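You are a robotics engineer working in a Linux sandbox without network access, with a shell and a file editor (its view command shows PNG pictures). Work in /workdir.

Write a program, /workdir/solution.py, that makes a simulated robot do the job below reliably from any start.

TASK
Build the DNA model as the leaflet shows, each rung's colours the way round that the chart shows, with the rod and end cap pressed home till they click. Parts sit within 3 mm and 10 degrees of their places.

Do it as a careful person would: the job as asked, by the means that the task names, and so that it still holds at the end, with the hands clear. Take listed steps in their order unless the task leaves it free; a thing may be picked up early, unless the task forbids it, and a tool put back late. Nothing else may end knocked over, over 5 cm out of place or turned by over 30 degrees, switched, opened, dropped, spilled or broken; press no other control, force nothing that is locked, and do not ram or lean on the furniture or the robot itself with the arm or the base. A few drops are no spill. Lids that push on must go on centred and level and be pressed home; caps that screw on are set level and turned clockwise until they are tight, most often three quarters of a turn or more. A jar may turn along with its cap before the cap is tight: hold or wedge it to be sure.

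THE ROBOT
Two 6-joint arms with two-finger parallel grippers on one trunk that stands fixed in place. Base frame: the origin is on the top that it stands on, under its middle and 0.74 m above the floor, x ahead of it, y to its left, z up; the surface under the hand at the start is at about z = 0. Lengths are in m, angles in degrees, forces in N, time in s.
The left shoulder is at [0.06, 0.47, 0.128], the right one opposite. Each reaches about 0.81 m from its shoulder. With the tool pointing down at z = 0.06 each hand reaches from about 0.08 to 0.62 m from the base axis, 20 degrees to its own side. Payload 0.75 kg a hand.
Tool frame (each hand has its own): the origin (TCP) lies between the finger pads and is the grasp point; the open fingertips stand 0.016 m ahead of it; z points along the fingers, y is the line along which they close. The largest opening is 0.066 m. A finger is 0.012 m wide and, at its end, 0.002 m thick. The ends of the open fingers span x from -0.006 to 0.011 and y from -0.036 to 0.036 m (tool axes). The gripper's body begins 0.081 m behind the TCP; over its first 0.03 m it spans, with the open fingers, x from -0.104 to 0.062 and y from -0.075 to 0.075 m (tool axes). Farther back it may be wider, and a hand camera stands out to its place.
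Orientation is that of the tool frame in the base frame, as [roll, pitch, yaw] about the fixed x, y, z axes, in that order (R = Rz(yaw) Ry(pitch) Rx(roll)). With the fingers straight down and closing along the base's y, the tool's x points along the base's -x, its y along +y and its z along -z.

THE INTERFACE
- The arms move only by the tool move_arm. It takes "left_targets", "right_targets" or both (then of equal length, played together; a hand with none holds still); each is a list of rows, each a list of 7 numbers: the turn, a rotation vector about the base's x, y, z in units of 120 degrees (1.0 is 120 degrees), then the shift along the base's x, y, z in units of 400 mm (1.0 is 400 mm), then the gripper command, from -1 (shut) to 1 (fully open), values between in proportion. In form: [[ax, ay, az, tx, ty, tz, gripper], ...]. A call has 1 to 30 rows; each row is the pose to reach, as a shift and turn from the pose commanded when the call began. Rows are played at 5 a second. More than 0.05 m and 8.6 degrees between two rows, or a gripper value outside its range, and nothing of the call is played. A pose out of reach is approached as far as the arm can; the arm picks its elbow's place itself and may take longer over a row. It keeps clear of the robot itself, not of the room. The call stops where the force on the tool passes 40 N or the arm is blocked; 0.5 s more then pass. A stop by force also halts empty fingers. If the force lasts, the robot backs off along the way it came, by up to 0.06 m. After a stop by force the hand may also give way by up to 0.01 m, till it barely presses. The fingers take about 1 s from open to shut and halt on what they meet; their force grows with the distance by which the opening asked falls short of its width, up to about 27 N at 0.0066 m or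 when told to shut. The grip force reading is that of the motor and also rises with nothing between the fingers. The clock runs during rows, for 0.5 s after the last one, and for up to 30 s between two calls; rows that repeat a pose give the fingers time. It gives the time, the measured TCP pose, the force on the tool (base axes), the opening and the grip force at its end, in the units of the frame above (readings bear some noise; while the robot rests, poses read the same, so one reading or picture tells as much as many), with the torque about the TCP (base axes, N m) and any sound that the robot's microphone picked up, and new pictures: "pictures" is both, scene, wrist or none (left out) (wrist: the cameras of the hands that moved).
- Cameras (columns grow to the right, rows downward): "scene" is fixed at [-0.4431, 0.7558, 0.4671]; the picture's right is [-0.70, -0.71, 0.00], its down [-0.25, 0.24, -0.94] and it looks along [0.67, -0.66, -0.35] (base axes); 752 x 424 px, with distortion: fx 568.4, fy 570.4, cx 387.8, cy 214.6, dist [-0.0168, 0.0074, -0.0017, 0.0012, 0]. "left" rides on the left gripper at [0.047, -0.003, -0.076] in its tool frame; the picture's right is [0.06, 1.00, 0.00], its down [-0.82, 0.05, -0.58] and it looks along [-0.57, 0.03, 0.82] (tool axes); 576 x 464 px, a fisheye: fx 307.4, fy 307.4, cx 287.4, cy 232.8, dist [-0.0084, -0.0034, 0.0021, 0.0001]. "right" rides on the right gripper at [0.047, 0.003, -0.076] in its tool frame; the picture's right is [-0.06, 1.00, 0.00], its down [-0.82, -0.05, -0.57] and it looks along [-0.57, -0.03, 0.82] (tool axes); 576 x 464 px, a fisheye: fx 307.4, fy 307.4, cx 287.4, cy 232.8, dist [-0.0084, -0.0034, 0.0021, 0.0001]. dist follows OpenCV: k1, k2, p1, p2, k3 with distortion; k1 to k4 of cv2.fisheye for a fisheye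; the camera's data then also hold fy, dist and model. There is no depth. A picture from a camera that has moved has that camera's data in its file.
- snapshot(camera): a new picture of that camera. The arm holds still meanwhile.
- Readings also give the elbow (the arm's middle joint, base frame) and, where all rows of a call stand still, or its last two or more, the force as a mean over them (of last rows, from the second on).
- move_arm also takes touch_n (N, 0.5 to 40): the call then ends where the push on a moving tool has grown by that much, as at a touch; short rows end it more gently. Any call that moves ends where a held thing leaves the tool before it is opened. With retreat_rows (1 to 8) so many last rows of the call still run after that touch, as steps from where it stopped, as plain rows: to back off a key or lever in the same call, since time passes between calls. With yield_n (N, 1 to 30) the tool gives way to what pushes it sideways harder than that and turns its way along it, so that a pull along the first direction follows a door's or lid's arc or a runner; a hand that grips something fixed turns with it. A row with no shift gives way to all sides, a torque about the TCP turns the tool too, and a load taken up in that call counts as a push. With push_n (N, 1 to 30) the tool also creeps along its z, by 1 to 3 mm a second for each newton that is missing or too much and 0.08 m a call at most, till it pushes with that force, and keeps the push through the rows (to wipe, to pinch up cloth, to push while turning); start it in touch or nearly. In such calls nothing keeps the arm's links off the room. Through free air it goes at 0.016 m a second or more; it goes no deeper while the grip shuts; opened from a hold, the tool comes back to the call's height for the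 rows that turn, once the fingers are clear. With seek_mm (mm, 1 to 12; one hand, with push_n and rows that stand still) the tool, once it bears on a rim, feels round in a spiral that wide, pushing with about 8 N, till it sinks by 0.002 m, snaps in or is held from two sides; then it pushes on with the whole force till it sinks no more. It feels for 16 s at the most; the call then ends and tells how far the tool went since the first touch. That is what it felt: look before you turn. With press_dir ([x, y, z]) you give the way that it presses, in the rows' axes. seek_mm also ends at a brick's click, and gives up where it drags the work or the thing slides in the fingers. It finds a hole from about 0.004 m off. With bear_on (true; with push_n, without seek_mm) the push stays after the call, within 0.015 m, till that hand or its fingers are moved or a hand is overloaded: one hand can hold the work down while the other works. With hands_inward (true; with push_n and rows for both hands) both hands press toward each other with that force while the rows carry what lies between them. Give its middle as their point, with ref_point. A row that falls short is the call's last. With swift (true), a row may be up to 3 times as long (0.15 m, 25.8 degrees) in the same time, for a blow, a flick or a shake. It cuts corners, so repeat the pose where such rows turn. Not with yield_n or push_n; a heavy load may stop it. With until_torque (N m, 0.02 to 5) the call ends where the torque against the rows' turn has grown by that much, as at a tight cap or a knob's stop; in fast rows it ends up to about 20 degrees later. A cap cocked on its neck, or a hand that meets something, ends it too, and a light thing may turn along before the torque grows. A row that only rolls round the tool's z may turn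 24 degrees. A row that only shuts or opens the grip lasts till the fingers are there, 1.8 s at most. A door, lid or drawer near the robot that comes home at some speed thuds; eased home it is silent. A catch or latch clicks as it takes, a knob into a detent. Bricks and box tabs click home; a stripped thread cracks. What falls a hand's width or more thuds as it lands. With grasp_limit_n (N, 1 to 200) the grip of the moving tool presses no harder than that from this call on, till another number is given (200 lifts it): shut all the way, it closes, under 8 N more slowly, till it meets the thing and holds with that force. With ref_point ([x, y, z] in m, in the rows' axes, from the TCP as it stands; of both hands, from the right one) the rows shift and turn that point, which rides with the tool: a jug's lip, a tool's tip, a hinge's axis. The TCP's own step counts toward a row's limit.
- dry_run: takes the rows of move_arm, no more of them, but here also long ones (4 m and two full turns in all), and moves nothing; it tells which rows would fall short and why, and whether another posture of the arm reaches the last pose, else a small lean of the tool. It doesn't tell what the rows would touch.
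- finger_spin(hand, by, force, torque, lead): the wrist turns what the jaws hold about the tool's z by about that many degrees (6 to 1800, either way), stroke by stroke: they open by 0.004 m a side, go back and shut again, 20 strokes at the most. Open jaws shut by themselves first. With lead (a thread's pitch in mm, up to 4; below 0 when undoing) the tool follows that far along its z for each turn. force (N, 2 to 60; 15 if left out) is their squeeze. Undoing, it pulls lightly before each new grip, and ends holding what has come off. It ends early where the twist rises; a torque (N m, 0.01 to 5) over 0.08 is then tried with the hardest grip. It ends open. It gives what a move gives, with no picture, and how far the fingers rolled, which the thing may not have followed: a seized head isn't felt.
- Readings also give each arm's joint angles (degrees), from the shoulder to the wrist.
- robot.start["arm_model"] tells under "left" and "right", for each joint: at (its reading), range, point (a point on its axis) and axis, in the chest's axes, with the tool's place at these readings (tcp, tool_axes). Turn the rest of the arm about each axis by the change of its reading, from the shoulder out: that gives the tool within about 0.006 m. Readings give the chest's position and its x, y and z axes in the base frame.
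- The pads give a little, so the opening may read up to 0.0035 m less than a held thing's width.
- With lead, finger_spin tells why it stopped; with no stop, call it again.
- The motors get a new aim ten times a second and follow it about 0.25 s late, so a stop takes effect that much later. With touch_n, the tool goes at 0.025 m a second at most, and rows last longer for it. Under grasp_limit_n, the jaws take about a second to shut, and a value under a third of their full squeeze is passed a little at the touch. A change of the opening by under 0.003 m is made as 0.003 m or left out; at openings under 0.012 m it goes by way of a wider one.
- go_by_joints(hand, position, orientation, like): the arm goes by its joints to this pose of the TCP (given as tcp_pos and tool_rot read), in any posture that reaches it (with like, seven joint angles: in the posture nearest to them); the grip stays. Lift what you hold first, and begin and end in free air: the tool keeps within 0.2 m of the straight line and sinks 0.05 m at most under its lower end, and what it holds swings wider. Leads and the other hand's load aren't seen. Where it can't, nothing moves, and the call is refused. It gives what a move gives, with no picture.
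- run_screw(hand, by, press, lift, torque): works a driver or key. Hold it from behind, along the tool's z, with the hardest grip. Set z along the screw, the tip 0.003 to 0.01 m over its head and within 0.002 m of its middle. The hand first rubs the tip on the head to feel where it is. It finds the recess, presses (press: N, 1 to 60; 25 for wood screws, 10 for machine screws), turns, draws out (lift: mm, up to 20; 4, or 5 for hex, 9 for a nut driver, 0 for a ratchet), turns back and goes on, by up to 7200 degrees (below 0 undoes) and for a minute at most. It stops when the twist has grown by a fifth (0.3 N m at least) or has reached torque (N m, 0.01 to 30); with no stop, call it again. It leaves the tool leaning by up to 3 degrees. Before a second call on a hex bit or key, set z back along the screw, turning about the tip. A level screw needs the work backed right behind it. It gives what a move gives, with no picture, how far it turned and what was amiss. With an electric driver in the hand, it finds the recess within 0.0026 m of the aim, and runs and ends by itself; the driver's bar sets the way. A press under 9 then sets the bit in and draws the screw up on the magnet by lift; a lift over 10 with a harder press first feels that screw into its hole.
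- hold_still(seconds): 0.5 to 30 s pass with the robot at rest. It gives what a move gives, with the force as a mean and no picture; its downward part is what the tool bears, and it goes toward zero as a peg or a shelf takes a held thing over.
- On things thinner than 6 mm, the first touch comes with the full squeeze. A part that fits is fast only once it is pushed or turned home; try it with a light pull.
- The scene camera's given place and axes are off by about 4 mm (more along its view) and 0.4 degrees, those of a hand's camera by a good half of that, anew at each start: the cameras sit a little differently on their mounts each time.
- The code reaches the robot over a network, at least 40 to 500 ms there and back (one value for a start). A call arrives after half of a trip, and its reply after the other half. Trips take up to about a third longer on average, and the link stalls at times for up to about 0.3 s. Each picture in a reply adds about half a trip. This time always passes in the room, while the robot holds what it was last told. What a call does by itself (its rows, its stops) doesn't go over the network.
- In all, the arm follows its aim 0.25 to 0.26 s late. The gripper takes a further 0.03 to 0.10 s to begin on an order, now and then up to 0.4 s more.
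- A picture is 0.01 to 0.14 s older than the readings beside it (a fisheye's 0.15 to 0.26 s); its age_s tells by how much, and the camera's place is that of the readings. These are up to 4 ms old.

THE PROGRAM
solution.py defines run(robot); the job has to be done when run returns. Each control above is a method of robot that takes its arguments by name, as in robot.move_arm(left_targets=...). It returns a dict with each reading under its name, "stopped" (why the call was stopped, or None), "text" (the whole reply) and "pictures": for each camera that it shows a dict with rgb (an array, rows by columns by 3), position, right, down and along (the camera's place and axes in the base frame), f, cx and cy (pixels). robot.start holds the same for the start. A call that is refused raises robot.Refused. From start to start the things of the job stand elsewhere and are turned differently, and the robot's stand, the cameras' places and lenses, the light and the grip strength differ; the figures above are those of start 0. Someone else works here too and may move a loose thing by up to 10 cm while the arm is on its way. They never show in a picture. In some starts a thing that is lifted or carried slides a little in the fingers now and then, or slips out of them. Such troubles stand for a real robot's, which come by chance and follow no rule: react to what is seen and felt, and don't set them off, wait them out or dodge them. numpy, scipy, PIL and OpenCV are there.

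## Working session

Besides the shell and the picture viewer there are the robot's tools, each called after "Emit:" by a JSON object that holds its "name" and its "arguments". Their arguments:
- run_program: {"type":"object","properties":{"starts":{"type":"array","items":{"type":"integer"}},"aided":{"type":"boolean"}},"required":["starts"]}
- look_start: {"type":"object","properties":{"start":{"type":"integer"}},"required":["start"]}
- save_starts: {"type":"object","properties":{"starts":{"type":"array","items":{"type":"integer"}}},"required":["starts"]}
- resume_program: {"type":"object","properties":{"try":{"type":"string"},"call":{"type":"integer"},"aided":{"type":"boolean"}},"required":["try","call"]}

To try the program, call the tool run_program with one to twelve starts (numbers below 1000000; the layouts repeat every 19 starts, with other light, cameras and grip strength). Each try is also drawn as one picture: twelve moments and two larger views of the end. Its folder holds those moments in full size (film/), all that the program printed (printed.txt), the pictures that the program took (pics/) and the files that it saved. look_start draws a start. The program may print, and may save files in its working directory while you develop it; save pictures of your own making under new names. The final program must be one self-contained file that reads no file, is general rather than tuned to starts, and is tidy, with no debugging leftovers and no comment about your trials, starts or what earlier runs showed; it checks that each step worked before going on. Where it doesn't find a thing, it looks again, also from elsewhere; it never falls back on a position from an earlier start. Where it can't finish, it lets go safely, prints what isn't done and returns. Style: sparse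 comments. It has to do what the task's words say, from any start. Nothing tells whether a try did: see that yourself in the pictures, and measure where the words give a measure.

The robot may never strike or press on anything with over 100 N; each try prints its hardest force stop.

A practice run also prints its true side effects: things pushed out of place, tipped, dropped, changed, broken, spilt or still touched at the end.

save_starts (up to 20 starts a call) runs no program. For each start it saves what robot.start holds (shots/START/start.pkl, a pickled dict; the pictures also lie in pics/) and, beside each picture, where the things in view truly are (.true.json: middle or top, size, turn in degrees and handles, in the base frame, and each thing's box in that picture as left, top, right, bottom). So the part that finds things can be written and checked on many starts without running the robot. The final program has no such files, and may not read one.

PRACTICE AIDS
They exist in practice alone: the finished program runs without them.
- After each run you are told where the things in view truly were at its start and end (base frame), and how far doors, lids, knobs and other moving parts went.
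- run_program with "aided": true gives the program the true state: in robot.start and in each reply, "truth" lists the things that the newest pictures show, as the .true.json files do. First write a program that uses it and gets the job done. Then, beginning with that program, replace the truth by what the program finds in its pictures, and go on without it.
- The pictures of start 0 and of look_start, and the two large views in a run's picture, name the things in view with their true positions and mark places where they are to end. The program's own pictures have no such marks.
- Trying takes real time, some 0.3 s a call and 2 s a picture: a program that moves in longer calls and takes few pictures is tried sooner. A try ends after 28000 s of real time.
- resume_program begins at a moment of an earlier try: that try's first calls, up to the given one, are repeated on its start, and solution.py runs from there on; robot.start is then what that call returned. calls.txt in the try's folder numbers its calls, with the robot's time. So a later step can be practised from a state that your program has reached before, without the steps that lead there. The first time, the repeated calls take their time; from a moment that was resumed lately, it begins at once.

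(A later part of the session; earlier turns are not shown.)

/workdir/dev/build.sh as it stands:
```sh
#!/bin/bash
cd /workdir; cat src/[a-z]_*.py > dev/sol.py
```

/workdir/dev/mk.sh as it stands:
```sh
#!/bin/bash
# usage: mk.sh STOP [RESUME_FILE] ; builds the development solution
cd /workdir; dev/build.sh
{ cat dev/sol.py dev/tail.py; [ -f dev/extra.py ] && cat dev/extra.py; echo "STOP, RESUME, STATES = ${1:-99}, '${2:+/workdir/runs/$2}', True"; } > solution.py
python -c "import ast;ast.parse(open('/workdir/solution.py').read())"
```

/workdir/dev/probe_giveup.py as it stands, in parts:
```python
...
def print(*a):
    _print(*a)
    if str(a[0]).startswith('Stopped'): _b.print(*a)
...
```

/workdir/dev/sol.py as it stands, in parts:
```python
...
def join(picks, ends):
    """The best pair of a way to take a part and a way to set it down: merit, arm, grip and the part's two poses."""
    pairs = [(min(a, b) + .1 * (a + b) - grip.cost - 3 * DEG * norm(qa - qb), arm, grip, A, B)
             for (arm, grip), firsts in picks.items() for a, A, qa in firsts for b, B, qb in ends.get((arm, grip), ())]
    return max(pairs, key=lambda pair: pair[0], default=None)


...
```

Emit:
{"name": "run_program", "arguments": {"starts": [312,313,314,315,316,317,318,4711,20523,77001,350017,912345]}}

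```text
start 312: the program ran to its end; ended at 1313 s after 653 calls; force stops 0; side effects: none; picture: runs/060_start312/film.png
truly, at the start (base frame, m): model foot middle [0.333, -0.13, 0.017], turned -92.0 degrees; black spacer middle [0.338, 0.345, 0.01], turned 111.0 degrees; red and green rung middle [0.108, -0.185, 0.012], turned 97.0 degrees; red and green rung middle [0.428, 0.333, 0.012], turned -75.0 degrees; yellow and blue rung middle [0.22, 0.196, 0.012], turned 0.0 degrees; yellow and blue rung middle [0.406, 0.058, 0.012], turned -150.0 degrees; yellow and blue rung middle [0.404, -0.499, 0.012], turned 127.0 degrees; red and green rung middle [0.269, 0.098, 0.012], turned -9.0 degrees; yellow and blue rung middle [0.474, -0.135, 0.012], turned -107.0 degrees; red and green rung middle [0.117, 0.285, 0.012], turned 17.0 degrees; red and green rung middle [0.358, 0.205, 0.012], turned 20.0 degrees; yellow and blue rung middle [0.178, -0.051, 0.012], turned -90.0 degrees; yellow and blue rung middle [0.454, -0.254, 0.012], turned -2.0 degrees; red and green rung middle [0.245, -0.343, 0.012], turned -108.0 degrees; name plate middle [0.389, -0.387, 0.043], turned 1.0 degrees; centre rod middle [0.462, -0.386, 0.13], turned -89.0 degrees
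truly, at the end (base frame, m): model foot middle [0.333, -0.13, 0.017], turned -92.0 degrees; black spacer middle [0.332, -0.13, 0.04], turned 51.0 degrees; red and green rung middle [0.333, -0.13, 0.057], turned -93.0 degrees; red and green rung middle [0.333, -0.13, 0.233], turned -56.0 degrees; yellow and blue rung middle [0.333, -0.13, 0.217], turned -93.0 degrees; yellow and blue rung middle [0.333, -0.13, 0.089], turned -21.0 degrees; yellow and blue rung middle [0.333, -0.13, 0.105], turned -165.0 degrees; red and green rung middle [0.332, -0.13, 0.073], turned 124.0 degrees; yellow and blue rung middle [0.333, -0.13, 0.153], turned 123.0 degrees; red and green rung middle [0.333, -0.13, 0.185], turned 15.0 degrees; red and green rung middle [0.333, -0.13, 0.169], turned -21.0 degrees; yellow and blue rung middle [0.333, -0.13, 0.121], turned -128.0 degrees; yellow and blue rung middle [0.333, -0.13, 0.201], turned 52.0 degrees; red and green rung middle [0.333, -0.13, 0.137], turned 88.0 degrees; name plate middle [0.286, -0.129, 0.028], turned 88.0 degrees; centre rod middle [0.333, -0.13, 0.134], turned -46.0 degrees

start 313: the program ran to its end; ended at 1368 s after 845 calls; force stops 0; side effects: none; picture: runs/060_start313/film.png
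truly, at the start (base frame, m): model foot middle [0.281, -0.059, 0.017], turned -178.0 degrees; black spacer middle [0.13, 0.304, 0.01], turned 64.0 degrees; red and green rung middle [0.313, -0.246, 0.012], turned 0.0 degrees; red and green rung middle [0.349, 0.297, 0.012], turned 72.0 degrees; yellow and blue rung middle [0.195, 0.19, 0.012], turned 6.0 degrees; yellow and blue rung middle [0.426, 0.106, 0.012], turned 20.0 degrees; yellow and blue rung middle [0.452, -0.423, 0.012], turned -13.0 degrees; red and green rung middle [0.198, 0.09, 0.012], turned 17.0 degrees; yellow and blue rung middle [0.447, -0.204, 0.012], turned -180.0 degrees; red and green rung middle [0.32, 0.436, 0.012], turned -148.0 degrees; red and green rung middle [0.393, 0.191, 0.012], turned 0.0 degrees; yellow and blue rung middle [0.274, -0.177, 0.012], turned 177.0 degrees; yellow and blue rung middle [0.446, -0.126, 0.012], turned 7.0 degrees; red and green rung middle [0.169, -0.29, 0.012], turned -22.0 degrees; name plate middle [0.258, -0.413, 0.043], turned 2.0 degrees; centre rod middle [0.331, -0.411, 0.13], turned -88.0 degrees
truly, at the end (base frame, m): model foot middle [0.281, -0.059, 0.017], turned -178.0 degrees; black spacer middle [0.13, 0.304, 0.01], turned 64.0 degrees; red and green rung middle [0.313, -0.246, 0.012], turned 0.0 degrees; red and green rung middle [0.349, 0.297, 0.012], turned 72.0 degrees; yellow and blue rung middle [0.195, 0.19, 0.012], turned 6.0 degrees; yellow and blue rung middle [0.426, 0.106, 0.012], turned 20.0 degrees; yellow and blue rung middle [0.452, -0.423, 0.012], turned -13.0 degrees; red and green rung middle [0.198, 0.09, 0.012], turned 17.0 degrees; yellow and blue rung middle [0.447, -0.204, 0.012], turned -180.0 degrees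; red and green rung middle [0.32, 0.436, 0.012], turned -148.0 degrees; red and green rung middle [0.393, 0.191, 0.012], turned 0.0 degrees; yellow and blue rung middle [0.274, -0.177, 0.012], turned 177.0 degrees; yellow and blue rung middle [0.446, -0.126, 0.012], turned 7.0 degrees; red and green rung middle [0.169, -0.29, 0.012], turned -22.0 degrees; name plate middle [0.285, 0.02, 0.002], turned 4.0 degrees; centre rod middle [0.33, -0.41, 0.13], turned -88.0 degrees
Stopped at the plate: it is not in sight. Not fitted: plate, rod, spacer, red rung, red rung, yellow rung, yellow rung, yellow rung, red rung, yellow rung, red rung, red rung, yellow rung, yellow rung, red rung, cap.

start 314: the program ran to its end; ended at 1259 s after 711 calls; force stops 0; side effects: none; picture: runs/060_start314/film.png
truly, at the start (base frame, m): model foot middle [0.185, -0.089, 0.017], turned -15.0 degrees; black spacer middle [0.256, 0.046, 0.01], turned 90.0 degrees; red and green rung middle [0.214, -0.238, 0.012], turned 163.0 degrees; red and green rung middle [0.399, 0.39, 0.012], turned -63.0 degrees; yellow and blue rung middle [0.14, 0.28, 0.012], turned 176.0 degrees; yellow and blue rung middle [0.391, 0.115, 0.012], turned -168.0 degrees; yellow and blue rung middle [0.432, -0.321, 0.012], turned 0.0 degrees; red and green rung middle [0.136, 0.116, 0.012], turned 0.0 degrees; yellow and blue rung middle [0.39, -0.143, 0.012], turned 3.0 degrees; red and green rung middle [0.37, 0.287, 0.012], turned -2.0 degrees; red and green rung middle [0.344, 0.217, 0.012], turned -3.0 degrees; yellow and blue rung middle [0.357, -0.008, 0.012], turned 110.0 degrees; yellow and blue rung middle [0.351, -0.225, 0.012], turned -2.0 degrees; red and green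 rung middle [0.283, -0.323, 0.012], turned 6.0 degrees; name plate middle [0.35, -0.414, 0.043], turned -13.0 degrees; centre rod middle [0.421, -0.431, 0.13], turned -103.0 degrees
truly, at the end (base frame, m): model foot middle [0.185, -0.089, 0.017], turned -15.0 degrees; black spacer middle [0.185, -0.089, 0.04], turned 129.0 degrees; red and green rung middle [0.185, -0.089, 0.057], turned -15.0 degrees; red and green rung middle [0.186, -0.089, 0.233], turned 20.0 degrees; yellow and blue rung middle [0.186, -0.089, 0.105], turned -87.0 degrees; yellow and blue rung middle [0.186, -0.09, 0.201], turned 129.0 degrees; yellow and blue rung middle [0.186, -0.089, 0.217], turned -16.0 degrees; red and green rung middle [0.186, -0.089, 0.073], turned -159.0 degrees; yellow and blue rung middle [0.185, -0.09, 0.153], turned -159.0 degrees; red and green rung middle [0.185, -0.09, 0.185], turned 93.0 degrees; red and green rung middle [0.185, -0.09, 0.169], turned 57.0 degrees; yellow and blue rung middle [0.185, -0.09, 0.121], turned -51.0 degrees; yellow and blue rung middle [0.186, -0.089, 0.089], turned 57.0 degrees; red and green rung middle [0.186, -0.089, 0.137], turned 165.0 degrees; name plate middle [0.173, -0.133, 0.028], turned -15.0 degrees; end cap middle [0.185, -0.089, 0.254], turned 102.0 degrees

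start 315: the program ran to its end; ended at 1395 s after 883 calls; force stops 0; side effects: none; picture: runs/060_start315/film.png
truly, at the start (base frame, m): model foot middle [0.44, -0.051, 0.017], turned -84.0 degrees; black spacer middle [0.255, 0.352, 0.01], turned -116.0 degrees; red and green rung middle [0.244, -0.268, 0.012], turned -163.0 degrees; red and green rung middle [0.143, 0.295, 0.012], turned 118.0 degrees; yellow and blue rung middle [0.222, -0.04, 0.012], turned 27.0 degrees; yellow and blue rung middle [0.448, 0.11, 0.012], turned -8.0 degrees; yellow and blue rung middle [0.431, -0.32, 0.012], turned 5.0 degrees; red and green rung middle [0.227, 0.086, 0.012], turned -105.0 degrees; yellow and blue rung middle [0.416, -0.182, 0.012], turned 179.0 degrees; red and green rung middle [0.434, 0.432, 0.012], turned -65.0 degrees; red and green rung middle [0.302, 0.237, 0.012], turned -22.0 degrees; yellow and blue rung middle [0.278, -0.174, 0.012], turned 14.0 degrees; yellow and blue rung middle [0.429, -0.247, 0.012], turned -1.0 degrees; red and green rung middle [0.274, -0.422, 0.012], turned -77.0 degrees; name plate middle [0.386, -0.43, 0.043], turned 15.0 degrees; centre rod middle [0.456, -0.411, 0.13], turned -75.0 degrees
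truly, at the end (base frame, m): model foot middle [0.44, -0.051, 0.017], turned -84.0 degrees; black spacer middle [0.255, 0.352, 0.01], turned -116.0 degrees; red and green rung middle [0.244, -0.268, 0.012], turned -163.0 degrees; red and green rung middle [0.143, 0.295, 0.012], turned 118.0 degrees; yellow and blue rung middle [0.222, -0.04, 0.012], turned 27.0 degrees; yellow and blue rung middle [0.448, 0.11, 0.012], turned -8.0 degrees; yellow and blue rung middle [0.431, -0.32, 0.012], turned 5.0 degrees; red and green rung middle [0.227, 0.086, 0.012], turned -105.0 degrees; yellow and blue rung middle [0.416, -0.182, 0.012], turned 179.0 degrees; red and green rung middle [0.434, 0.432, 0.012], turned -65.0 degrees; red and green rung middle [0.302, 0.237, 0.012], turned -22.0 degrees; yellow and blue rung middle [0.278, -0.174, 0.012], turned 14.0 degrees; yellow and blue rung middle [0.429, -0.247, 0.012], turned -1.0 degrees; red and green rung middle [0.274, -0.422, 0.012], turned -77.0 degrees; name plate middle [0.393, -0.056, 0.028], turned 96.0 degrees; centre rod middle [0.524, -0.074, 0.014], turned -58.0 degrees
Stopped at the rod: it is not in sight. Not fitted: rod, spacer, red rung, red rung, yellow rung, yellow rung, yellow rung, red rung, yellow rung, red rung, red rung, yellow rung, yellow rung, red rung, cap.

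start 316: the program ran to its end; ended at 982 s after 541 calls; force stops 0; side effects: none; picture: runs/060_start316/film.png
truly, at the start (base frame, m): model foot middle [0.228, -0.04, 0.017], turned 0.0 degrees; black spacer middle [0.248, 0.165, 0.01], turned -174.0 degrees; red and green rung middle [0.252, -0.252, 0.012], turned 176.0 degrees; red and green rung middle [0.468, 0.357, 0.012], turned -125.0 degrees; yellow and blue rung middle [0.158, 0.109, 0.012], turned 75.0 degrees; yellow and blue rung middle [0.318, 0.087, 0.012], turned -164.0 degrees; yellow and blue rung middle [0.387, -0.085, 0.012], turned -170.0 degrees; red and green rung middle [0.222, 0.366, 0.012], turned -161.0 degrees; yellow and blue rung middle [0.358, -0.168, 0.012], turned 169.0 degrees; red and green rung middle [0.229, 0.273, 0.012], turned 4.0 degrees; red and green rung middle [0.443, 0.225, 0.012], turned 9.0 degrees; yellow and blue rung middle [0.203, -0.156, 0.012], turned -3.0 degrees; yellow and blue rung middle [0.436, -0.306, 0.012], turned -38.0 degrees; red and green rung middle [0.126, -0.301, 0.012], turned -124.0 degrees; name plate middle [0.405, -0.419, 0.043], turned 1.0 degrees; centre rod middle [0.478, -0.418, 0.13], turned -89.0 degrees
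truly, at the end (base frame, m): model foot middle [0.228, -0.04, 0.017], turned 0.0 degrees; black spacer middle [0.228, -0.04, 0.04], turned 144.0 degrees; red and green rung middle [0.228, -0.04, 0.057], turned 0.0 degrees; red and green rung middle [0.228, -0.04, 0.137], turned -179.0 degrees; yellow and blue rung middle [0.228, -0.04, 0.089], turned 73.0 degrees; yellow and blue rung middle [0.228, -0.04, 0.105], turned -71.0 degrees; yellow and blue rung middle [0.228, -0.04, 0.217], turned 1.0 degrees; red and green rung middle [0.228, -0.04, 0.233], turned 37.0 degrees; yellow and blue rung middle [0.228, -0.04, 0.153], turned -143.0 degrees; red and green rung middle [0.228, -0.04, 0.073], turned -144.0 degrees; red and green rung middle [0.228, -0.04, 0.185], turned 108.0 degrees; yellow and blue rung middle [0.228, -0.04, 0.121], turned -35.0 degrees; yellow and blue rung middle [0.228, -0.04, 0.201], turned 144.0 degrees; red and green rung middle [0.228, -0.04, 0.169], turned 73.0 degrees; name plate middle [0.228, -0.086, 0.028], turned 0.0 degrees; end cap middle [0.228, -0.04, 0.254], turned 36.0 degrees

start 317: the program ran to its end; ended at 1244 s after 651 calls; force stops 0; side effects: none; picture: runs/060_start317/film.png
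truly, at the start (base frame, m): model foot middle [0.248, -0.016, 0.017], turned 107.0 degrees; black spacer middle [0.311, 0.298, 0.01], turned 0.0 degrees; red and green rung middle [0.278, -0.243, 0.012], turned -179.0 degrees; red and green rung middle [0.403, 0.318, 0.012], turned 158.0 degrees; yellow and blue rung middle [0.172, 0.217, 0.012], turned -14.0 degrees; yellow and blue rung middle [0.445, -0.041, 0.012], turned 9.0 degrees; yellow and blue rung middle [0.437, -0.317, 0.012], turned 1.0 degrees; red and green rung middle [0.351, 0.155, 0.012], turned 106.0 degrees; yellow and blue rung middle [0.432, -0.139, 0.012], turned -176.0 degrees; red and green rung middle [0.197, 0.352, 0.012], turned -72.0 degrees; red and green rung middle [0.459, 0.122, 0.012], turned -126.0 degrees; yellow and blue rung middle [0.258, -0.161, 0.012], turned 159.0 degrees; yellow and blue rung middle [0.42, -0.234, 0.012], turned 22.0 degrees; red and green rung middle [0.199, -0.389, 0.012], turned 93.0 degrees; name plate middle [0.397, -0.406, 0.043], turned -4.0 degrees; centre rod middle [0.47, -0.411, 0.13], turned -94.0 degrees
truly, at the end (base frame, m): model foot middle [0.249, -0.016, 0.017], turned 107.0 degrees; black spacer middle [0.248, -0.016, 0.04], turned -109.0 degrees; red and green rung middle [0.249, -0.016, 0.073], turned -37.0 degrees; red and green rung middle [0.249, -0.016, 0.233], turned 142.0 degrees; yellow and blue rung middle [0.249, -0.016, 0.201], turned -111.0 degrees; yellow and blue rung middle [0.249, -0.016, 0.217], turned 106.0 degrees; yellow and blue rung middle [0.249, -0.016, 0.105], turned 35.0 degrees; red and green rung middle [0.249, -0.016, 0.057], turned 108.0 degrees; yellow and blue rung middle [0.249, -0.016,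 0.153], turned -38.0 degrees; red and green rung middle [0.249, -0.016, 0.169], turned 177.0 degrees; red and green rung middle [0.248, -0.016, 0.137], turned -74.0 degrees; yellow and blue rung middle [0.249, -0.016, 0.089], turned 179.0 degrees; yellow and blue rung middle [0.249, -0.016, 0.121], turned 71.0 degrees; red and green rung middle [0.249, -0.016, 0.185], turned -147.0 degrees; name plate middle [0.293, -0.002, 0.028], turned 107.0 degrees; end cap middle [0.249, -0.016, 0.254], turned 89.0 degrees

start 318: the program ran to its end; ended at 882 s after 515 calls; force stops 0; side effects: none; picture: runs/060_start318/film.png
truly, at the start (base frame, m): model foot middle [0.234, 0.02, 0.017], turned -90.0 degrees; black spacer middle [0.259, 0.504, 0.01], turned -61.0 degrees; red and green rung middle [0.244, -0.258, 0.012], turned 106.0 degrees; red and green rung middle [0.374, 0.315, 0.012], turned 1.0 degrees; yellow and blue rung middle [0.142, 0.249, 0.012], turned -23.0 degrees; yellow and blue rung middle [0.366, 0.168, 0.012], turned -174.0 degrees; yellow and blue rung middle [0.363, -0.295, 0.012], turned 1.0 degrees; red and green rung middle [0.199, 0.154, 0.012], turned -171.0 degrees; yellow and blue rung middle [0.366, -0.069, 0.012], turned -65.0 degrees; red and green rung middle [0.224, 0.374, 0.012], turned 85.0 degrees; red and green rung middle [0.3, 0.244, 0.012], turned 6.0 degrees; yellow and blue rung middle [0.199, -0.119, 0.012], turned -22.0 degrees; yellow and blue rung middle [0.382, -0.193, 0.012], turned -19.0 degrees; red and green rung middle [0.098, -0.307, 0.012], turned -70.0 degrees; name plate middle [0.304, -0.395, 0.043], turned 1.0 degrees; centre rod middle [0.377, -0.393, 0.13], turned -89.0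 degrees
truly, at the end (base frame, m): model foot middle [0.234, 0.02, 0.017], turned -90.0 degrees; black spacer middle [0.234, 0.02, 0.04], turned 54.0 degrees; red and green rung middle [0.234, 0.02, 0.233], turned -54.0 degrees; red and green rung middle [0.234, 0.02, 0.185], turned 18.0 degrees; yellow and blue rung middle [0.234, 0.019, 0.121], turned -127.0 degrees; yellow and blue rung middle [0.234, 0.019, 0.105], turned -162.0 degrees; yellow and blue rung middle [0.234, 0.02, 0.201], turned 54.0 degrees; red and green rung middle [0.234, 0.02, 0.057], turned -91.0 degrees; yellow and blue rung middle [0.234, 0.02, 0.217], turned -89.0 degrees; red and green rung middle [0.234, 0.02, 0.169], turned -18.0 degrees; red and green rung middle [0.234, 0.02, 0.137], turned 90.0 degrees; yellow and blue rung middle [0.234, 0.02, 0.089], turned -18.0 degrees; yellow and blue rung middle [0.234, 0.02, 0.153], turned 126.0 degrees; red and green rung middle [0.234, 0.019, 0.073], turned 126.0 degrees; name plate middle [0.188, 0.02, 0.028], turned -90.0 degrees; end cap middle [0.234, 0.02, 0.254], turned 177.0 degrees

start 4711: the program ran to its end; ended at 858 s after 504 calls; force stops 0; side effects: none; picture: runs/060_start4711/film.png
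truly, at the start (base frame, m): model foot middle [0.256, -0.023, 0.017], turned 107.0 degrees; black spacer middle [0.367, 0.467, 0.01], turned -45.0 degrees; red and green rung middle [0.27, -0.254, 0.012], turned -172.0 degrees; red and green rung middle [0.145, 0.168, 0.012], turned 173.0 degrees; yellow and blue rung middle [0.292, 0.202, 0.012], turned -25.0 degrees; yellow and blue rung middle [0.377, 0.365, 0.012], turned 175.0 degrees; yellow and blue rung middle [0.427, -0.306, 0.012], turned -127.0 degrees; red and green rung middle [0.279, 0.115, 0.012], turned 3.0 degrees; yellow and blue rung middle [0.42, -0.193, 0.012], turned 177.0 degrees; red and green rung middle [0.202, 0.4, 0.012], turned -145.0 degrees; red and green rung middle [0.421, 0.15, 0.012], turned 112.0 degrees; yellow and blue rung middle [0.278, -0.154, 0.012], turned 179.0 degrees; yellow and blue rung middle [0.42, -0.114, 0.012], turned -166.0 degrees; red and green rung middle [0.282, -0.35, 0.012], turned 8.0 degrees; name plate middle [0.265, -0.451, 0.043], turned -25.0 degrees; centre rod middle [0.331, -0.482, 0.13], turned -115.0 degrees
truly, at the end (base frame, m): model foot middle [0.256, -0.023, 0.017], turned 107.0 degrees; black spacer middle [0.256, -0.024, 0.04], turned -110.0 degrees; red and green rung middle [0.256, -0.023, 0.169], turned 179.0 degrees; red and green rung middle [0.256, -0.024, 0.137], turned -74.0 degrees; yellow and blue rung middle [0.256, -0.024, 0.105], turned 34.0 degrees; yellow and blue rung middle [0.256, -0.024, 0.121], turned 70.0 degrees; yellow and blue rung middle [0.256, -0.023, 0.201], turned -109.0 degrees; red and green rung middle [0.256, -0.024, 0.073], turned -38.0 degrees; yellow and blue rung middle [0.256, -0.023,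 0.153], turned -38.0 degrees; red and green rung middle [0.256, -0.024, 0.185], turned -145.0 degrees; red and green rung middle [0.257, -0.024, 0.057], turned 107.0 degrees; yellow and blue rung middle [0.256, -0.024, 0.089], turned 178.0 degrees; yellow and blue rung middle [0.257, -0.023, 0.217], turned 107.0 degrees; red and green rung middle [0.256, -0.024, 0.233], turned 143.0 degrees; name plate middle [0.301, -0.01, 0.028], turned -73.0 degrees; centre rod middle [0.256, -0.023, 0.134], turned -29.0 degrees

start 20523: the program ran to its end; ended at 938 s after 576 calls; force stops 0; side effects: none; picture: runs/060_start20523/film.png
truly, at the start (base frame, m): model foot middle [0.234, -0.009, 0.017], turned -19.0 degrees; black spacer middle [0.12, 0.298, 0.01], turned -66.0 degrees; red and green rung middle [0.144, -0.169, 0.012], turned -41.0 degrees; red and green rung middle [0.38, 0.407, 0.012], turned 121.0 degrees; yellow and blue rung middle [0.283, 0.137, 0.012], turned 8.0 degrees; yellow and blue rung middle [0.437, 0.091, 0.012], turned 170.0 degrees; yellow and blue rung middle [0.443, -0.264, 0.012], turned 10.0 degrees; red and green rung middle [0.418, 0.207, 0.012], turned 77.0 degrees; yellow and blue rung middle [0.397, -0.044, 0.012], turned -127.0 degrees; red and green rung middle [0.217, 0.438, 0.012], turned -161.0 degrees; red and green rung middle [0.142, 0.174, 0.012], turned -119.0 degrees; yellow and blue rung middle [0.395, -0.149, 0.012], turned 0.0 degrees; yellow and blue rung middle [0.442, -0.529, 0.012], turned 9.0 degrees; red and green rung middle [0.256, -0.416, 0.012], turned 95.0 degrees; name plate middle [0.406, -0.406, 0.043], turned 5.0 degrees; centre rod middle [0.479, -0.4, 0.13], turned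 -85.0 degrees
truly, at the end (base frame, m): model foot middle [0.234, -0.009, 0.017], turned -19.0 degrees; black spacer middle [0.234, -0.009, 0.04], turned 126.0 degrees; red and green rung middle [0.234, -0.008, 0.057], turned -18.0 degrees; red and green rung middle [0.234, -0.009, 0.137], turned 160.0 degrees; yellow and blue rung middle [0.234, -0.009, 0.105], turned -91.0 degrees; yellow and blue rung middle [0.234, -0.009, 0.201], turned 124.0 degrees; yellow and blue rung middle [0.234, -0.009, 0.089], turned 53.0 degrees; red and green rung middle [0.234, -0.009, 0.169], turned 52.0 degrees; yellow and blue rung middle [0.234, -0.009, 0.153], turned -164.0 degrees; red and green rung middle [0.234, -0.009, 0.233], turned 18.0 degrees; red and green rung middle [0.234, -0.009, 0.185], turned 88.0 degrees; yellow and blue rung middle [0.234, -0.009, 0.121], turned -56.0 degrees; yellow and blue rung middle [0.234, -0.009, 0.217], turned -19.0 degrees; red and green rung middle [0.234, -0.009, 0.073], turned -162.0 degrees; name plate middle [0.219, -0.052, 0.028], turned -19.0 degrees; end cap middle [0.234, -0.009, 0.254], turned 76.0 degrees

start 77001: the program ran to its end; ended at 982 s after 553 calls; force stops 0; side effects: none; picture: runs/060_start77001/film.png
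truly, at the start (base frame, m): model foot middle [0.248, -0.016, 0.017], turned 107.0 degrees; black spacer middle [0.311, 0.298, 0.01], turned 0.0 degrees; red and green rung middle [0.278, -0.243, 0.012], turned -179.0 degrees; red and green rung middle [0.403, 0.318, 0.012], turned 158.0 degrees; yellow and blue rung middle [0.172, 0.217, 0.012], turned -14.0 degrees; yellow and blue rung middle [0.445, -0.041, 0.012], turned 9.0 degrees; yellow and blue rung middle [0.437, -0.317, 0.012], turned 1.0 degrees; red and green rung middle [0.351, 0.155, 0.012], turned 106.0 degrees; yellow and blue rung middle [0.432, -0.139, 0.012], turned -176.0 degrees; red and green rung middle [0.197, 0.351, 0.012], turned -72.0 degrees; red and green rung middle [0.459, 0.122, 0.012], turned -126.0 degrees; yellow and blue rung middle [0.258, -0.161, 0.012], turned 159.0 degrees; yellow and blue rung middle [0.42, -0.234, 0.012], turned 22.0 degrees; red and green rung middle [0.199, -0.389, 0.012], turned 93.0 degrees; name plate middle [0.397, -0.406, 0.043], turned -4.0 degrees; centre rod middle [0.47, -0.411, 0.13], turned -94.0 degrees
truly, at the end (base frame, m): model foot middle [0.249, -0.016, 0.017], turned 107.0 degrees; black spacer middle [0.249, -0.016, 0.04], turned -109.0 degrees; red and green rung middle [0.249, -0.016, 0.073], turned -37.0 degrees; red and green rung middle [0.249, -0.016, 0.233], turned 143.0 degrees; yellow and blue rung middle [0.248, -0.016, 0.105], turned 36.0 degrees; yellow and blue rung middle [0.248, -0.016, 0.201], turned -108.0 degrees; yellow and blue rung middle [0.249, -0.016, 0.217], turned 107.0 degrees; red and green rung middle [0.249, -0.016, 0.057], turned 107.0 degrees; yellow and blue rung middle [0.249, -0.016,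 0.153], turned -37.0 degrees; red and green rung middle [0.249, -0.016, 0.169], turned 179.0 degrees; red and green rung middle [0.248, -0.016, 0.137], turned -72.0 degrees; yellow and blue rung middle [0.249, -0.016, 0.089], turned 179.0 degrees; yellow and blue rung middle [0.249, -0.016, 0.121], turned 72.0 degrees; red and green rung middle [0.249, -0.016, 0.185], turned -145.0 degrees; name plate middle [0.294, -0.002, 0.028], turned 107.0 degrees; end cap middle [0.249, -0.016, 0.254], turned 14.0 degrees

start 350017: the program ran to its end; ended at 1746 s after 906 calls; force stops 0; side effects: none; picture: runs/060_start350017/film.png
truly, at the start (base frame, m): model foot middle [0.256, -0.023, 0.017], turned 107.0 degrees; black spacer middle [0.367, 0.467, 0.01], turned -45.0 degrees; red and green rung middle [0.271, -0.254, 0.012], turned -172.0 degrees; red and green rung middle [0.145, 0.168, 0.012], turned 173.0 degrees; yellow and blue rung middle [0.292, 0.202, 0.012], turned -25.0 degrees; yellow and blue rung middle [0.377, 0.365, 0.012], turned 175.0 degrees; yellow and blue rung middle [0.427, -0.306, 0.012], turned -127.0 degrees; red and green rung middle [0.279, 0.115, 0.012], turned 3.0 degrees; yellow and blue rung middle [0.42, -0.193, 0.012], turned 177.0 degrees; red and green rung middle [0.202, 0.4, 0.012], turned -145.0 degrees; red and green rung middle [0.421, 0.15, 0.012], turned 112.0 degrees; yellow and blue rung middle [0.278, -0.154, 0.012], turned 179.0 degrees; yellow and blue rung middle [0.42, -0.114, 0.012], turned -166.0 degrees; red and green rung middle [0.282, -0.35, 0.012], turned 8.0 degrees; name plate middle [0.265, -0.451, 0.043], turned -25.0 degrees; centre rod middle [0.331, -0.482, 0.13],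 turned -115.0 degrees
truly, at the end (base frame, m): model foot middle [0.256, -0.023, 0.017], turned 107.0 degrees; black spacer middle [0.367, 0.467, 0.01], turned -45.0 degrees; red and green rung middle [0.271, -0.254, 0.012], turned -172.0 degrees; red and green rung middle [0.145, 0.168, 0.012], turned 173.0 degrees; yellow and blue rung middle [0.292, 0.202, 0.012], turned -25.0 degrees; yellow and blue rung middle [0.377, 0.365, 0.012], turned 175.0 degrees; yellow and blue rung middle [0.427, -0.306, 0.012], turned -127.0 degrees; red and green rung middle [0.279, 0.115, 0.012], turned 3.0 degrees; yellow and blue rung middle [0.42, -0.193, 0.012], turned 177.0 degrees; red and green rung middle [0.202, 0.4, 0.012], turned -145.0 degrees; red and green rung middle [0.421, 0.15, 0.012], turned 112.0 degrees; yellow and blue rung middle [0.278, -0.154, 0.012], turned 179.0 degrees; yellow and blue rung middle [0.42, -0.114, 0.012], turned -166.0 degrees; red and green rung middle [0.282, -0.35, 0.012], turned 8.0 degrees; name plate middle [0.327, -0.004, 0.002], turned -75.0 degrees; centre rod middle [0.33, -0.481, 0.13], turned -115.0 degrees
Stopped at the plate: it is not in sight. Not fitted: plate, rod, spacer, red rung, red rung, yellow rung, yellow rung, yellow rung, red rung, yellow rung, red rung, red rung, yellow rung, yellow rung, red rung, cap.

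start 912345: the program ran to its end; ended at 1036 s after 578 calls; force stops 0; side effects: none; picture: runs/060_start912345/film.png
truly, at the start (base frame, m): model foot middle [0.234, -0.009, 0.017], turned -19.0 degrees; black spacer middle [0.12, 0.298, 0.01], turned -66.0 degrees; red and green rung middle [0.144, -0.169, 0.012], turned -41.0 degrees; red and green rung middle [0.38, 0.407, 0.012], turned 121.0 degrees; yellow and blue rung middle [0.283, 0.137, 0.012], turned 8.0 degrees; yellow and blue rung middle [0.437, 0.091, 0.012], turned 170.0 degrees; yellow and blue rung middle [0.443, -0.264, 0.012], turned 10.0 degrees; red and green rung middle [0.418, 0.208, 0.012], turned 77.0 degrees; yellow and blue rung middle [0.397, -0.044, 0.012], turned -127.0 degrees; red and green rung middle [0.217, 0.438, 0.012], turned -161.0 degrees; red and green rung middle [0.142, 0.174, 0.012], turned -119.0 degrees; yellow and blue rung middle [0.395, -0.149, 0.012], turned 0.0 degrees; yellow and blue rung middle [0.442, -0.529, 0.012], turned 9.0 degrees; red and green rung middle [0.256, -0.416, 0.012], turned 95.0 degrees; name plate middle [0.406, -0.406, 0.043], turned 5.0 degrees; centre rod middle [0.479, -0.4, 0.13], turned -85.0 degrees
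truly, at the end (base frame, m): model foot middle [0.234, -0.009, 0.017], turned -19.0 degrees; black spacer middle [0.234, -0.009, 0.04], turned 125.0 degrees; red and green rung middle [0.234, -0.009, 0.057], turned -19.0 degrees; red and green rung middle [0.234, -0.009, 0.137], turned 160.0 degrees; yellow and blue rung middle [0.234, -0.009, 0.105], turned -92.0 degrees; yellow and blue rung middle [0.234, -0.009, 0.201], turned 124.0 degrees; yellow and blue rung middle [0.234, -0.009, 0.089], turned 53.0 degrees; red and green rung middle [0.234, -0.009, 0.169], turned 52.0 degrees; yellow and blue rung middle [0.234, -0.009, 0.121], turned -56.0 degrees; red and green rung middle [0.234, -0.009, 0.233], turned 17.0 degrees; red and green rung middle [0.234, -0.009, 0.185], turned 89.0 degrees; yellow and blue rung middle [0.234, -0.009, 0.153], turned -164.0 degrees; yellow and blue rung middle [0.234, -0.009, 0.217], turned -19.0 degrees; red and green rung middle [0.234, -0.009, 0.073], turned -163.0 degrees; name plate middle [0.219, -0.053, 0.028], turned -19.0 degrees; end cap middle [0.234, -0.009, 0.254], turned 76.0 degrees
```

```bash
cd /workdir; for d in runs/060_start*; do echo $d hold_still=$(grep -c hold_still $d/calls.txt) first=$(grep -m1 hold_still $d/calls.txt); done; for s in 313 315 350017; do python3 - <<EOF
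L=[l.split() for l in open('runs/060_start$s/calls.txt')]
n=next(i for i,l in enumerate(L) if l[3]=='hold_still')
print($s,' '.join(l[0]+l[3][0]+'@'+l[1] for l in L[48:n+1]))
EOF
done
python3 - <<'EOF'
import cv2,glob,numpy as np
rows=[]
for s in (313,315,350017):
    d=f'/workdir/runs/060_start{s}'
    fs=sorted((f for f in glob.glob(d+'/pics/*.png') if not f.split('/')[-1].startswith('000')),key=lambda f:int(f.split('/')[-1].split('_')[0]))
    k=0
    for l in open(d+'/calls.txt'):
        k+='snapshot' in l
        if 'hold_still' in l: break
    ims=[]
    for j in [k-3,k-2,k-1,k+2,k+8]:
        im=cv2.resize(cv2.imread(fs[j]),(384,309),interpolation=cv2.INTER_AREA)
        cv2.putText(im,'%d %+d'%(s,j-k+(j>=k)),(4,300),0,.6,(0,255,255),2); ims.append(im)
    rows.append(np.hstack(ims))
cv2.imwrite('/workdir/pics/q1.png',np.vstack(rows))
EOF
```

```text
runs/060_start20523 hold_still=0 first=
runs/060_start312 hold_still=0 first=
runs/060_start313 hold_still=30 first=79 164.4 s hold_still
runs/060_start314 hold_still=0 first=
runs/060_start315 hold_still=30 first=119 223.5 s hold_still
runs/060_start316 hold_still=0 first=
runs/060_start317 hold_still=2 first=179 343.7 s hold_still
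runs/060_start318 hold_still=0 first=
runs/060_start350017 hold_still=30 first=142 335.5 s hold_still
runs/060_start4711 hold_still=0 first=
runs/060_start77001 hold_still=0 first=
runs/060_start912345 hold_still=0 first=
313 49m@93.5 50m@96.4 51m@112.3 52m@114.4 53s@114.7 54m@116.3 55m@117.4 56m@118.5 57m@119.7 58m@121.4 59m@124.3 60m@126.4 61m@129.9 62s@130.1 63m@132.0 64m@133.2 65m@134.2 66m@135.4 67m@136.5 68m@138.2 69m@142.4 70m@146.5 71m@148.2 72m@149.7 73m@153.8 74m@154.9 75m@156.7 76m@158.4 77m@162.1 78s@162.3 79h@164.4
315 49m@91.5 50m@94.4 51m@106.4 52s@106.6 53m@108.2 54m@109.3 55m@110.4 56m@111.5 57m@113.1 58m@116.0 59m@118.2 60m@121.9 61s@122.1 62m@124.0 63m@125.0 64m@126.2 65m@127.3 66m@128.4 67m@130.1 68m@134.2 69m@138.3 70m@142.4 71m@143.9 72m@145.2 73m@146.3 74m@148.0 75m@149.7 76m@153.3 77s@153.5 78m@158.5 79s@158.7 80m@160.5 81m@161.5 82m@162.6 83m@163.8 84m@165.5 85m@168.4 86m@171.2 87s@171.4 88m@173.2 89m@174.3 90m@175.4 91m@176.5 92m@177.6 93m@178.7 94m@180.3 95m@184.4 96m@188.5 97m@192.6 98m@194.9 99m@196.4 100s@196.6 101m@198.4 102m@199.5 103m@200.6 104m@201.7 105m@202.8 106m@203.8 107m@205.5 108m@209.6 109m@210.9 110m@212.6 111m@213.7 112m@214.8 113m@215.9 114m@217.0 115m@218.1 116m@219.8 117m@221.4 118s@221.6 119h@223.5
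350017 49m@107.1 50m@110.2 51m@126.0 52m@128.1 53s@128.6 54m@130.6 55m@132.0 56m@133.3 57m@134.7 58m@136.7 59m@139.8 60m@142.0 61m@146.8 62s@147.2 63m@149.6 64m@151.0 65m@152.4 66m@153.7 67m@155.0 68m@157.0 69m@161.4 70m@165.7 71m@170.0 72m@172.0 73m@173.7 74s@174.1 75m@176.3 76m@177.8 77m@179.2 78m@180.5 79m@181.8 80m@184.1 81m@188.6 82m@193.0 83m@197.4 84m@199.3 85m@201.1 86s@201.5 87m@203.7 88m@205.0 89m@206.3 90m@207.7 91m@209.1 92m@211.4 93m@215.8 94m@220.2 95m@224.6 96m@226.7 97m@228.4 98s@229.0 99m@231.2 100m@232.6 101m@234.1 102m@235.4 103m@236.8 104m@238.9 105m@243.3 106m@247.6 107m@251.9 108m@253.8 109m@255.7 110s@256.1 111m@258.3 112m@259.7 113m@261.0 114m@262.4 115m@263.8 116m@266.0 117m@270.4 118m@274.8 119m@279.1 120m@281.0 121m@282.7 122s@283.1 123m@285.3 124m@286.7 125m@288.0 126m@289.4 127m@290.8 128m@292.9 129m@297.4 130m@301.8 131m@306.2 132m@308.1 133m@310.0 134m@314.4 135m@318.9 136m@323.2 137m@324.6 138m@326.5 139m@328.7 140m@332.8 141s@333.2 142h@335.5
```

View /workdir/pics/q1.png

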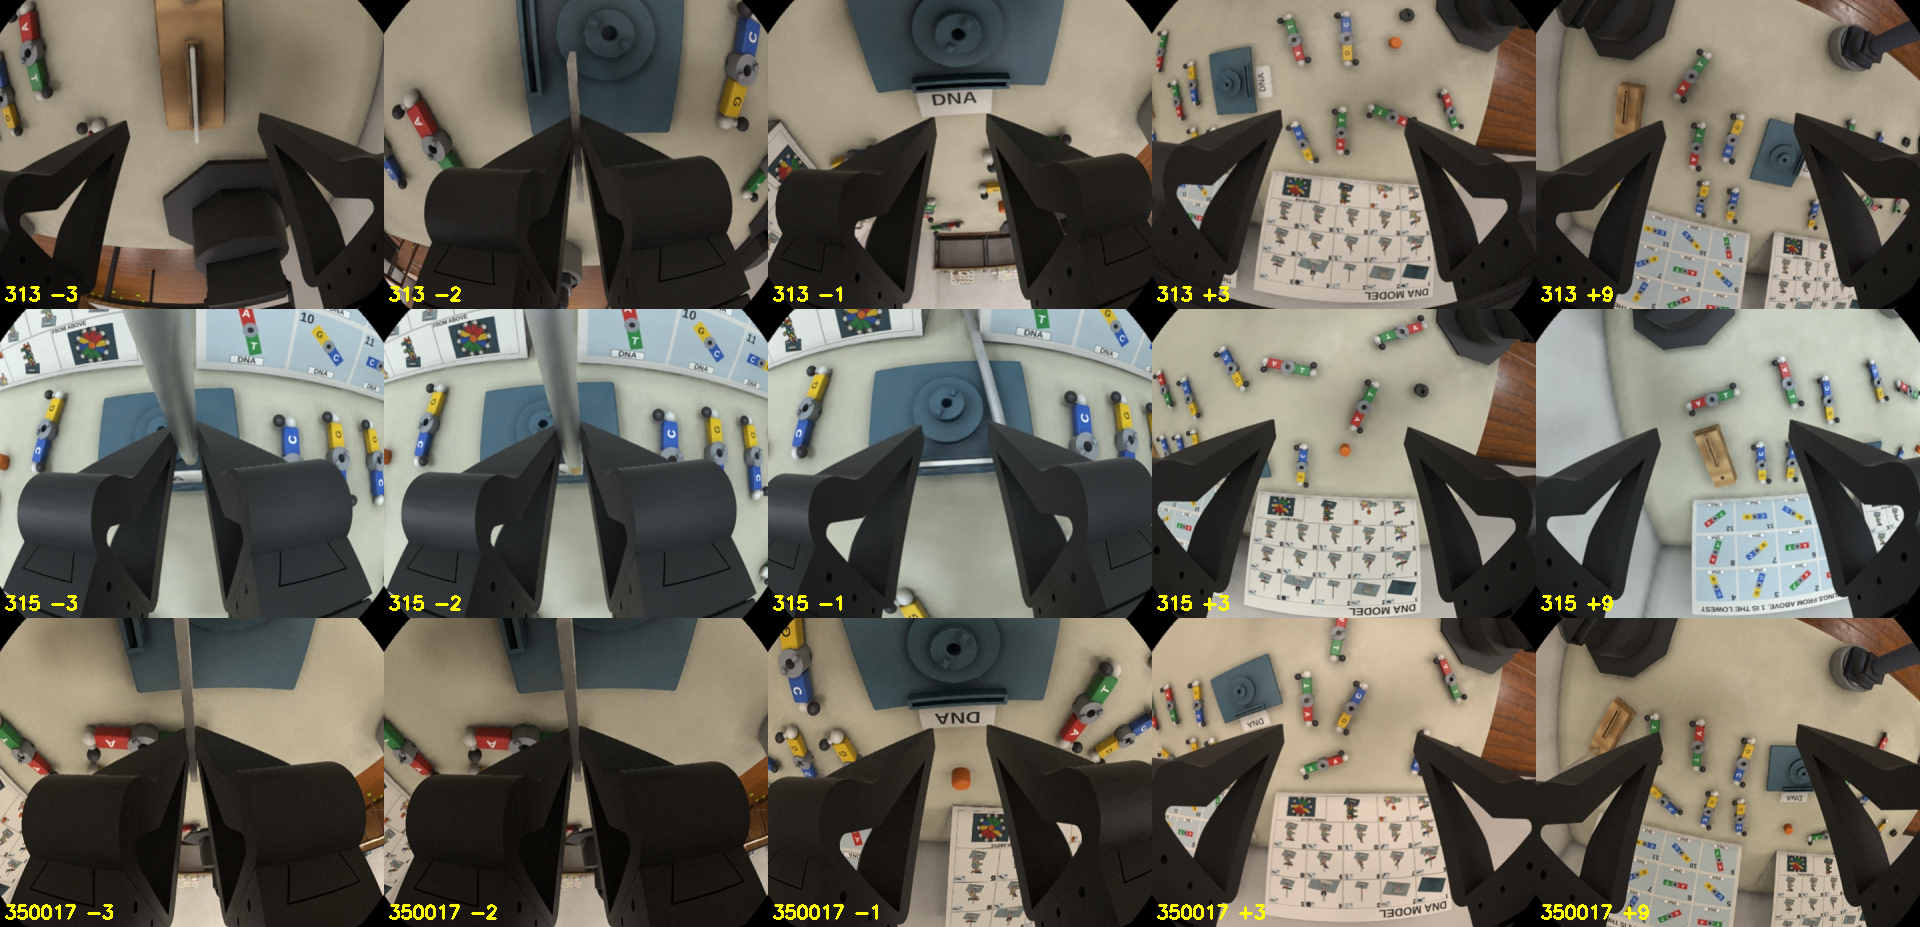

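```bash
cd /workdir; dev/mk.sh 2; sed -i 's/if len(_J\[.troubles.\]) > 7/if len(_J["troubles"]) > (7 if STOP > 3 else 2)/' dev/tail.py; dev/mk.sh 2; tail -1 solution.py
```

```text
STOP, RESUME, STATES = 2, '', True
```

Emit:
{"name": "run_program", "arguments": {"starts": [313,315,350017], "aided": true}}

```text
start 313: the program ran to its end; ended at 229 s after 118 calls; force stops 0; side effects: none; picture: runs/061_start313/film.png
truly, at the start (base frame, m): model foot middle [0.281, -0.059, 0.017], turned -178.0 degrees; black spacer middle [0.13, 0.304, 0.01], turned 64.0 degrees; red and green rung middle [0.313, -0.246, 0.012], turned 0.0 degrees; red and green rung middle [0.349, 0.297, 0.012], turned 72.0 degrees; yellow and blue rung middle [0.195, 0.19, 0.012], turned 6.0 degrees; yellow and blue rung middle [0.426, 0.106, 0.012], turned 20.0 degrees; yellow and blue rung middle [0.452, -0.423, 0.012], turned -13.0 degrees; red and green rung middle [0.198, 0.09, 0.012], turned 17.0 degrees; yellow and blue rung middle [0.447, -0.204, 0.012], turned -180.0 degrees; red and green rung middle [0.32, 0.436, 0.012], turned -148.0 degrees; red and green rung middle [0.393, 0.191, 0.012], turned 0.0 degrees; yellow and blue rung middle [0.274, -0.177, 0.012], turned 177.0 degrees; yellow and blue rung middle [0.446, -0.126, 0.012], turned 7.0 degrees; red and green rung middle [0.169, -0.29, 0.012], turned -22.0 degrees; name plate middle [0.258, -0.413, 0.043], turned 2.0 degrees; centre rod middle [0.331, -0.411, 0.13], turned -88.0 degrees
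truly, at the end (base frame, m): model foot middle [0.281, -0.059, 0.017], turned -178.0 degrees; black spacer middle [0.13, 0.304, 0.01], turned 64.0 degrees; red and green rung middle [0.313, -0.246, 0.012], turned 0.0 degrees; red and green rung middle [0.349, 0.297, 0.012], turned 72.0 degrees; yellow and blue rung middle [0.195, 0.19, 0.012], turned 6.0 degrees; yellow and blue rung middle [0.426, 0.106, 0.012], turned 20.0 degrees; yellow and blue rung middle [0.452, -0.423, 0.012], turned -13.0 degrees; red and green rung middle [0.198, 0.09, 0.012], turned 17.0 degrees; yellow and blue rung middle [0.447, -0.204, 0.012], turned -180.0 degrees; red and green rung middle [0.32, 0.436, 0.012], turned -148.0 degrees; red and green rung middle [0.393, 0.191, 0.012], turned 0.0 degrees; yellow and blue rung middle [0.274, -0.177, 0.012], turned 177.0 degrees; yellow and blue rung middle [0.446, -0.126, 0.012], turned 7.0 degrees; red and green rung middle [0.169, -0.29, 0.012], turned -22.0 degrees; name plate middle [0.281, -0.006, 0.028], turned 3.0 degrees; centre rod middle [0.281, -0.059, 0.134], turned -17.0 degrees
2 steps;

start 315: the program ran to its end; ended at 188 s after 104 calls; force stops 0; side effects: none; picture: runs/061_start315/film.png
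truly, at the start (base frame, m): model foot middle [0.44, -0.051, 0.017], turned -84.0 degrees; black spacer middle [0.255, 0.352, 0.01], turned -116.0 degrees; red and green rung middle [0.244, -0.268, 0.012], turned -163.0 degrees; red and green rung middle [0.143, 0.295, 0.012], turned 118.0 degrees; yellow and blue rung middle [0.222, -0.04, 0.012], turned 27.0 degrees; yellow and blue rung middle [0.448, 0.11, 0.012], turned -8.0 degrees; yellow and blue rung middle [0.431, -0.32, 0.012], turned 5.0 degrees; red and green rung middle [0.227, 0.086, 0.012], turned -105.0 degrees; yellow and blue rung middle [0.416, -0.182, 0.012], turned 179.0 degrees; red and green rung middle [0.434, 0.432, 0.012], turned -65.0 degrees; red and green rung middle [0.302, 0.237, 0.012], turned -22.0 degrees; yellow and blue rung middle [0.278, -0.174, 0.012], turned 14.0 degrees; yellow and blue rung middle [0.429, -0.247, 0.012], turned -1.0 degrees; red and green rung middle [0.274, -0.422, 0.012], turned -77.0 degrees; name plate middle [0.386, -0.43, 0.043], turned 15.0 degrees; centre rod middle [0.456, -0.411, 0.13], turned -75.0 degrees
truly, at the end (base frame, m): model foot middle [0.44, -0.051, 0.017], turned -84.0 degrees; black spacer middle [0.255, 0.352, 0.01], turned -116.0 degrees; red and green rung middle [0.244, -0.268, 0.012], turned -163.0 degrees; red and green rung middle [0.143, 0.295, 0.012], turned 118.0 degrees; yellow and blue rung middle [0.222, -0.04, 0.012], turned 27.0 degrees; yellow and blue rung middle [0.448, 0.11, 0.012], turned -8.0 degrees; yellow and blue rung middle [0.431, -0.32, 0.012], turned 5.0 degrees; red and green rung middle [0.227, 0.086, 0.012], turned -105.0 degrees; yellow and blue rung middle [0.416, -0.182, 0.012], turned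 179.0 degrees; red and green rung middle [0.434, 0.432, 0.012], turned -65.0 degrees; red and green rung middle [0.302, 0.237, 0.012], turned -22.0 degrees; yellow and blue rung middle [0.278, -0.174, 0.012], turned 14.0 degrees; yellow and blue rung middle [0.429, -0.247, 0.012], turned -1.0 degrees; red and green rung middle [0.274, -0.422, 0.012], turned -77.0 degrees; name plate middle [0.395, -0.056, 0.028], turned 96.0 degrees; centre rod middle [0.44, -0.051, 0.134], turned -9.0 degrees
2 steps;

start 350017: the program ran to its end; ended at 264 s after 119 calls; force stops 0; side effects: none; picture: runs/061_start350017/film.png
truly, at the start (base frame, m): model foot middle [0.256, -0.023, 0.017], turned 107.0 degrees; black spacer middle [0.367, 0.467, 0.01], turned -45.0 degrees; red and green rung middle [0.271, -0.254, 0.012], turned -172.0 degrees; red and green rung middle [0.145, 0.168, 0.012], turned 173.0 degrees; yellow and blue rung middle [0.292, 0.202, 0.012], turned -25.0 degrees; yellow and blue rung middle [0.377, 0.365, 0.012], turned 175.0 degrees; yellow and blue rung middle [0.427, -0.306, 0.012], turned -127.0 degrees; red and green rung middle [0.279, 0.115, 0.012], turned 3.0 degrees; yellow and blue rung middle [0.42, -0.193, 0.012], turned 177.0 degrees; red and green rung middle [0.202, 0.4, 0.012], turned -145.0 degrees; red and green rung middle [0.421, 0.15, 0.012], turned 112.0 degrees; yellow and blue rung middle [0.278, -0.154, 0.012], turned 179.0 degrees; yellow and blue rung middle [0.42, -0.114, 0.012], turned -166.0 degrees; red and green rung middle [0.282, -0.35, 0.012], turned 8.0 degrees; name plate middle [0.265, -0.451, 0.043], turned -25.0 degrees; centre rod middle [0.331, -0.482, 0.13], turned -115.0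 degrees
truly, at the end (base frame, m): model foot middle [0.256, -0.023, 0.017], turned 107.0 degrees; black spacer middle [0.367, 0.467, 0.01], turned -45.0 degrees; red and green rung middle [0.271, -0.254, 0.012], turned -172.0 degrees; red and green rung middle [0.145, 0.168, 0.012], turned 173.0 degrees; yellow and blue rung middle [0.292, 0.202, 0.012], turned -25.0 degrees; yellow and blue rung middle [0.377, 0.365, 0.012], turned 175.0 degrees; yellow and blue rung middle [0.427, -0.306, 0.012], turned -127.0 degrees; red and green rung middle [0.279, 0.115, 0.012], turned 3.0 degrees; yellow and blue rung middle [0.42, -0.193, 0.012], turned 177.0 degrees; red and green rung middle [0.202, 0.4, 0.012], turned -145.0 degrees; red and green rung middle [0.421, 0.15, 0.012], turned 112.0 degrees; yellow and blue rung middle [0.278, -0.154, 0.012], turned 179.0 degrees; yellow and blue rung middle [0.42, -0.114, 0.012], turned -166.0 degrees; red and green rung middle [0.282, -0.35, 0.012], turned 8.0 degrees; name plate middle [0.301, -0.009, 0.028], turned -73.0 degrees; centre rod middle [0.256, -0.023, 0.134], turned -25.0 degrees
2 steps;
```

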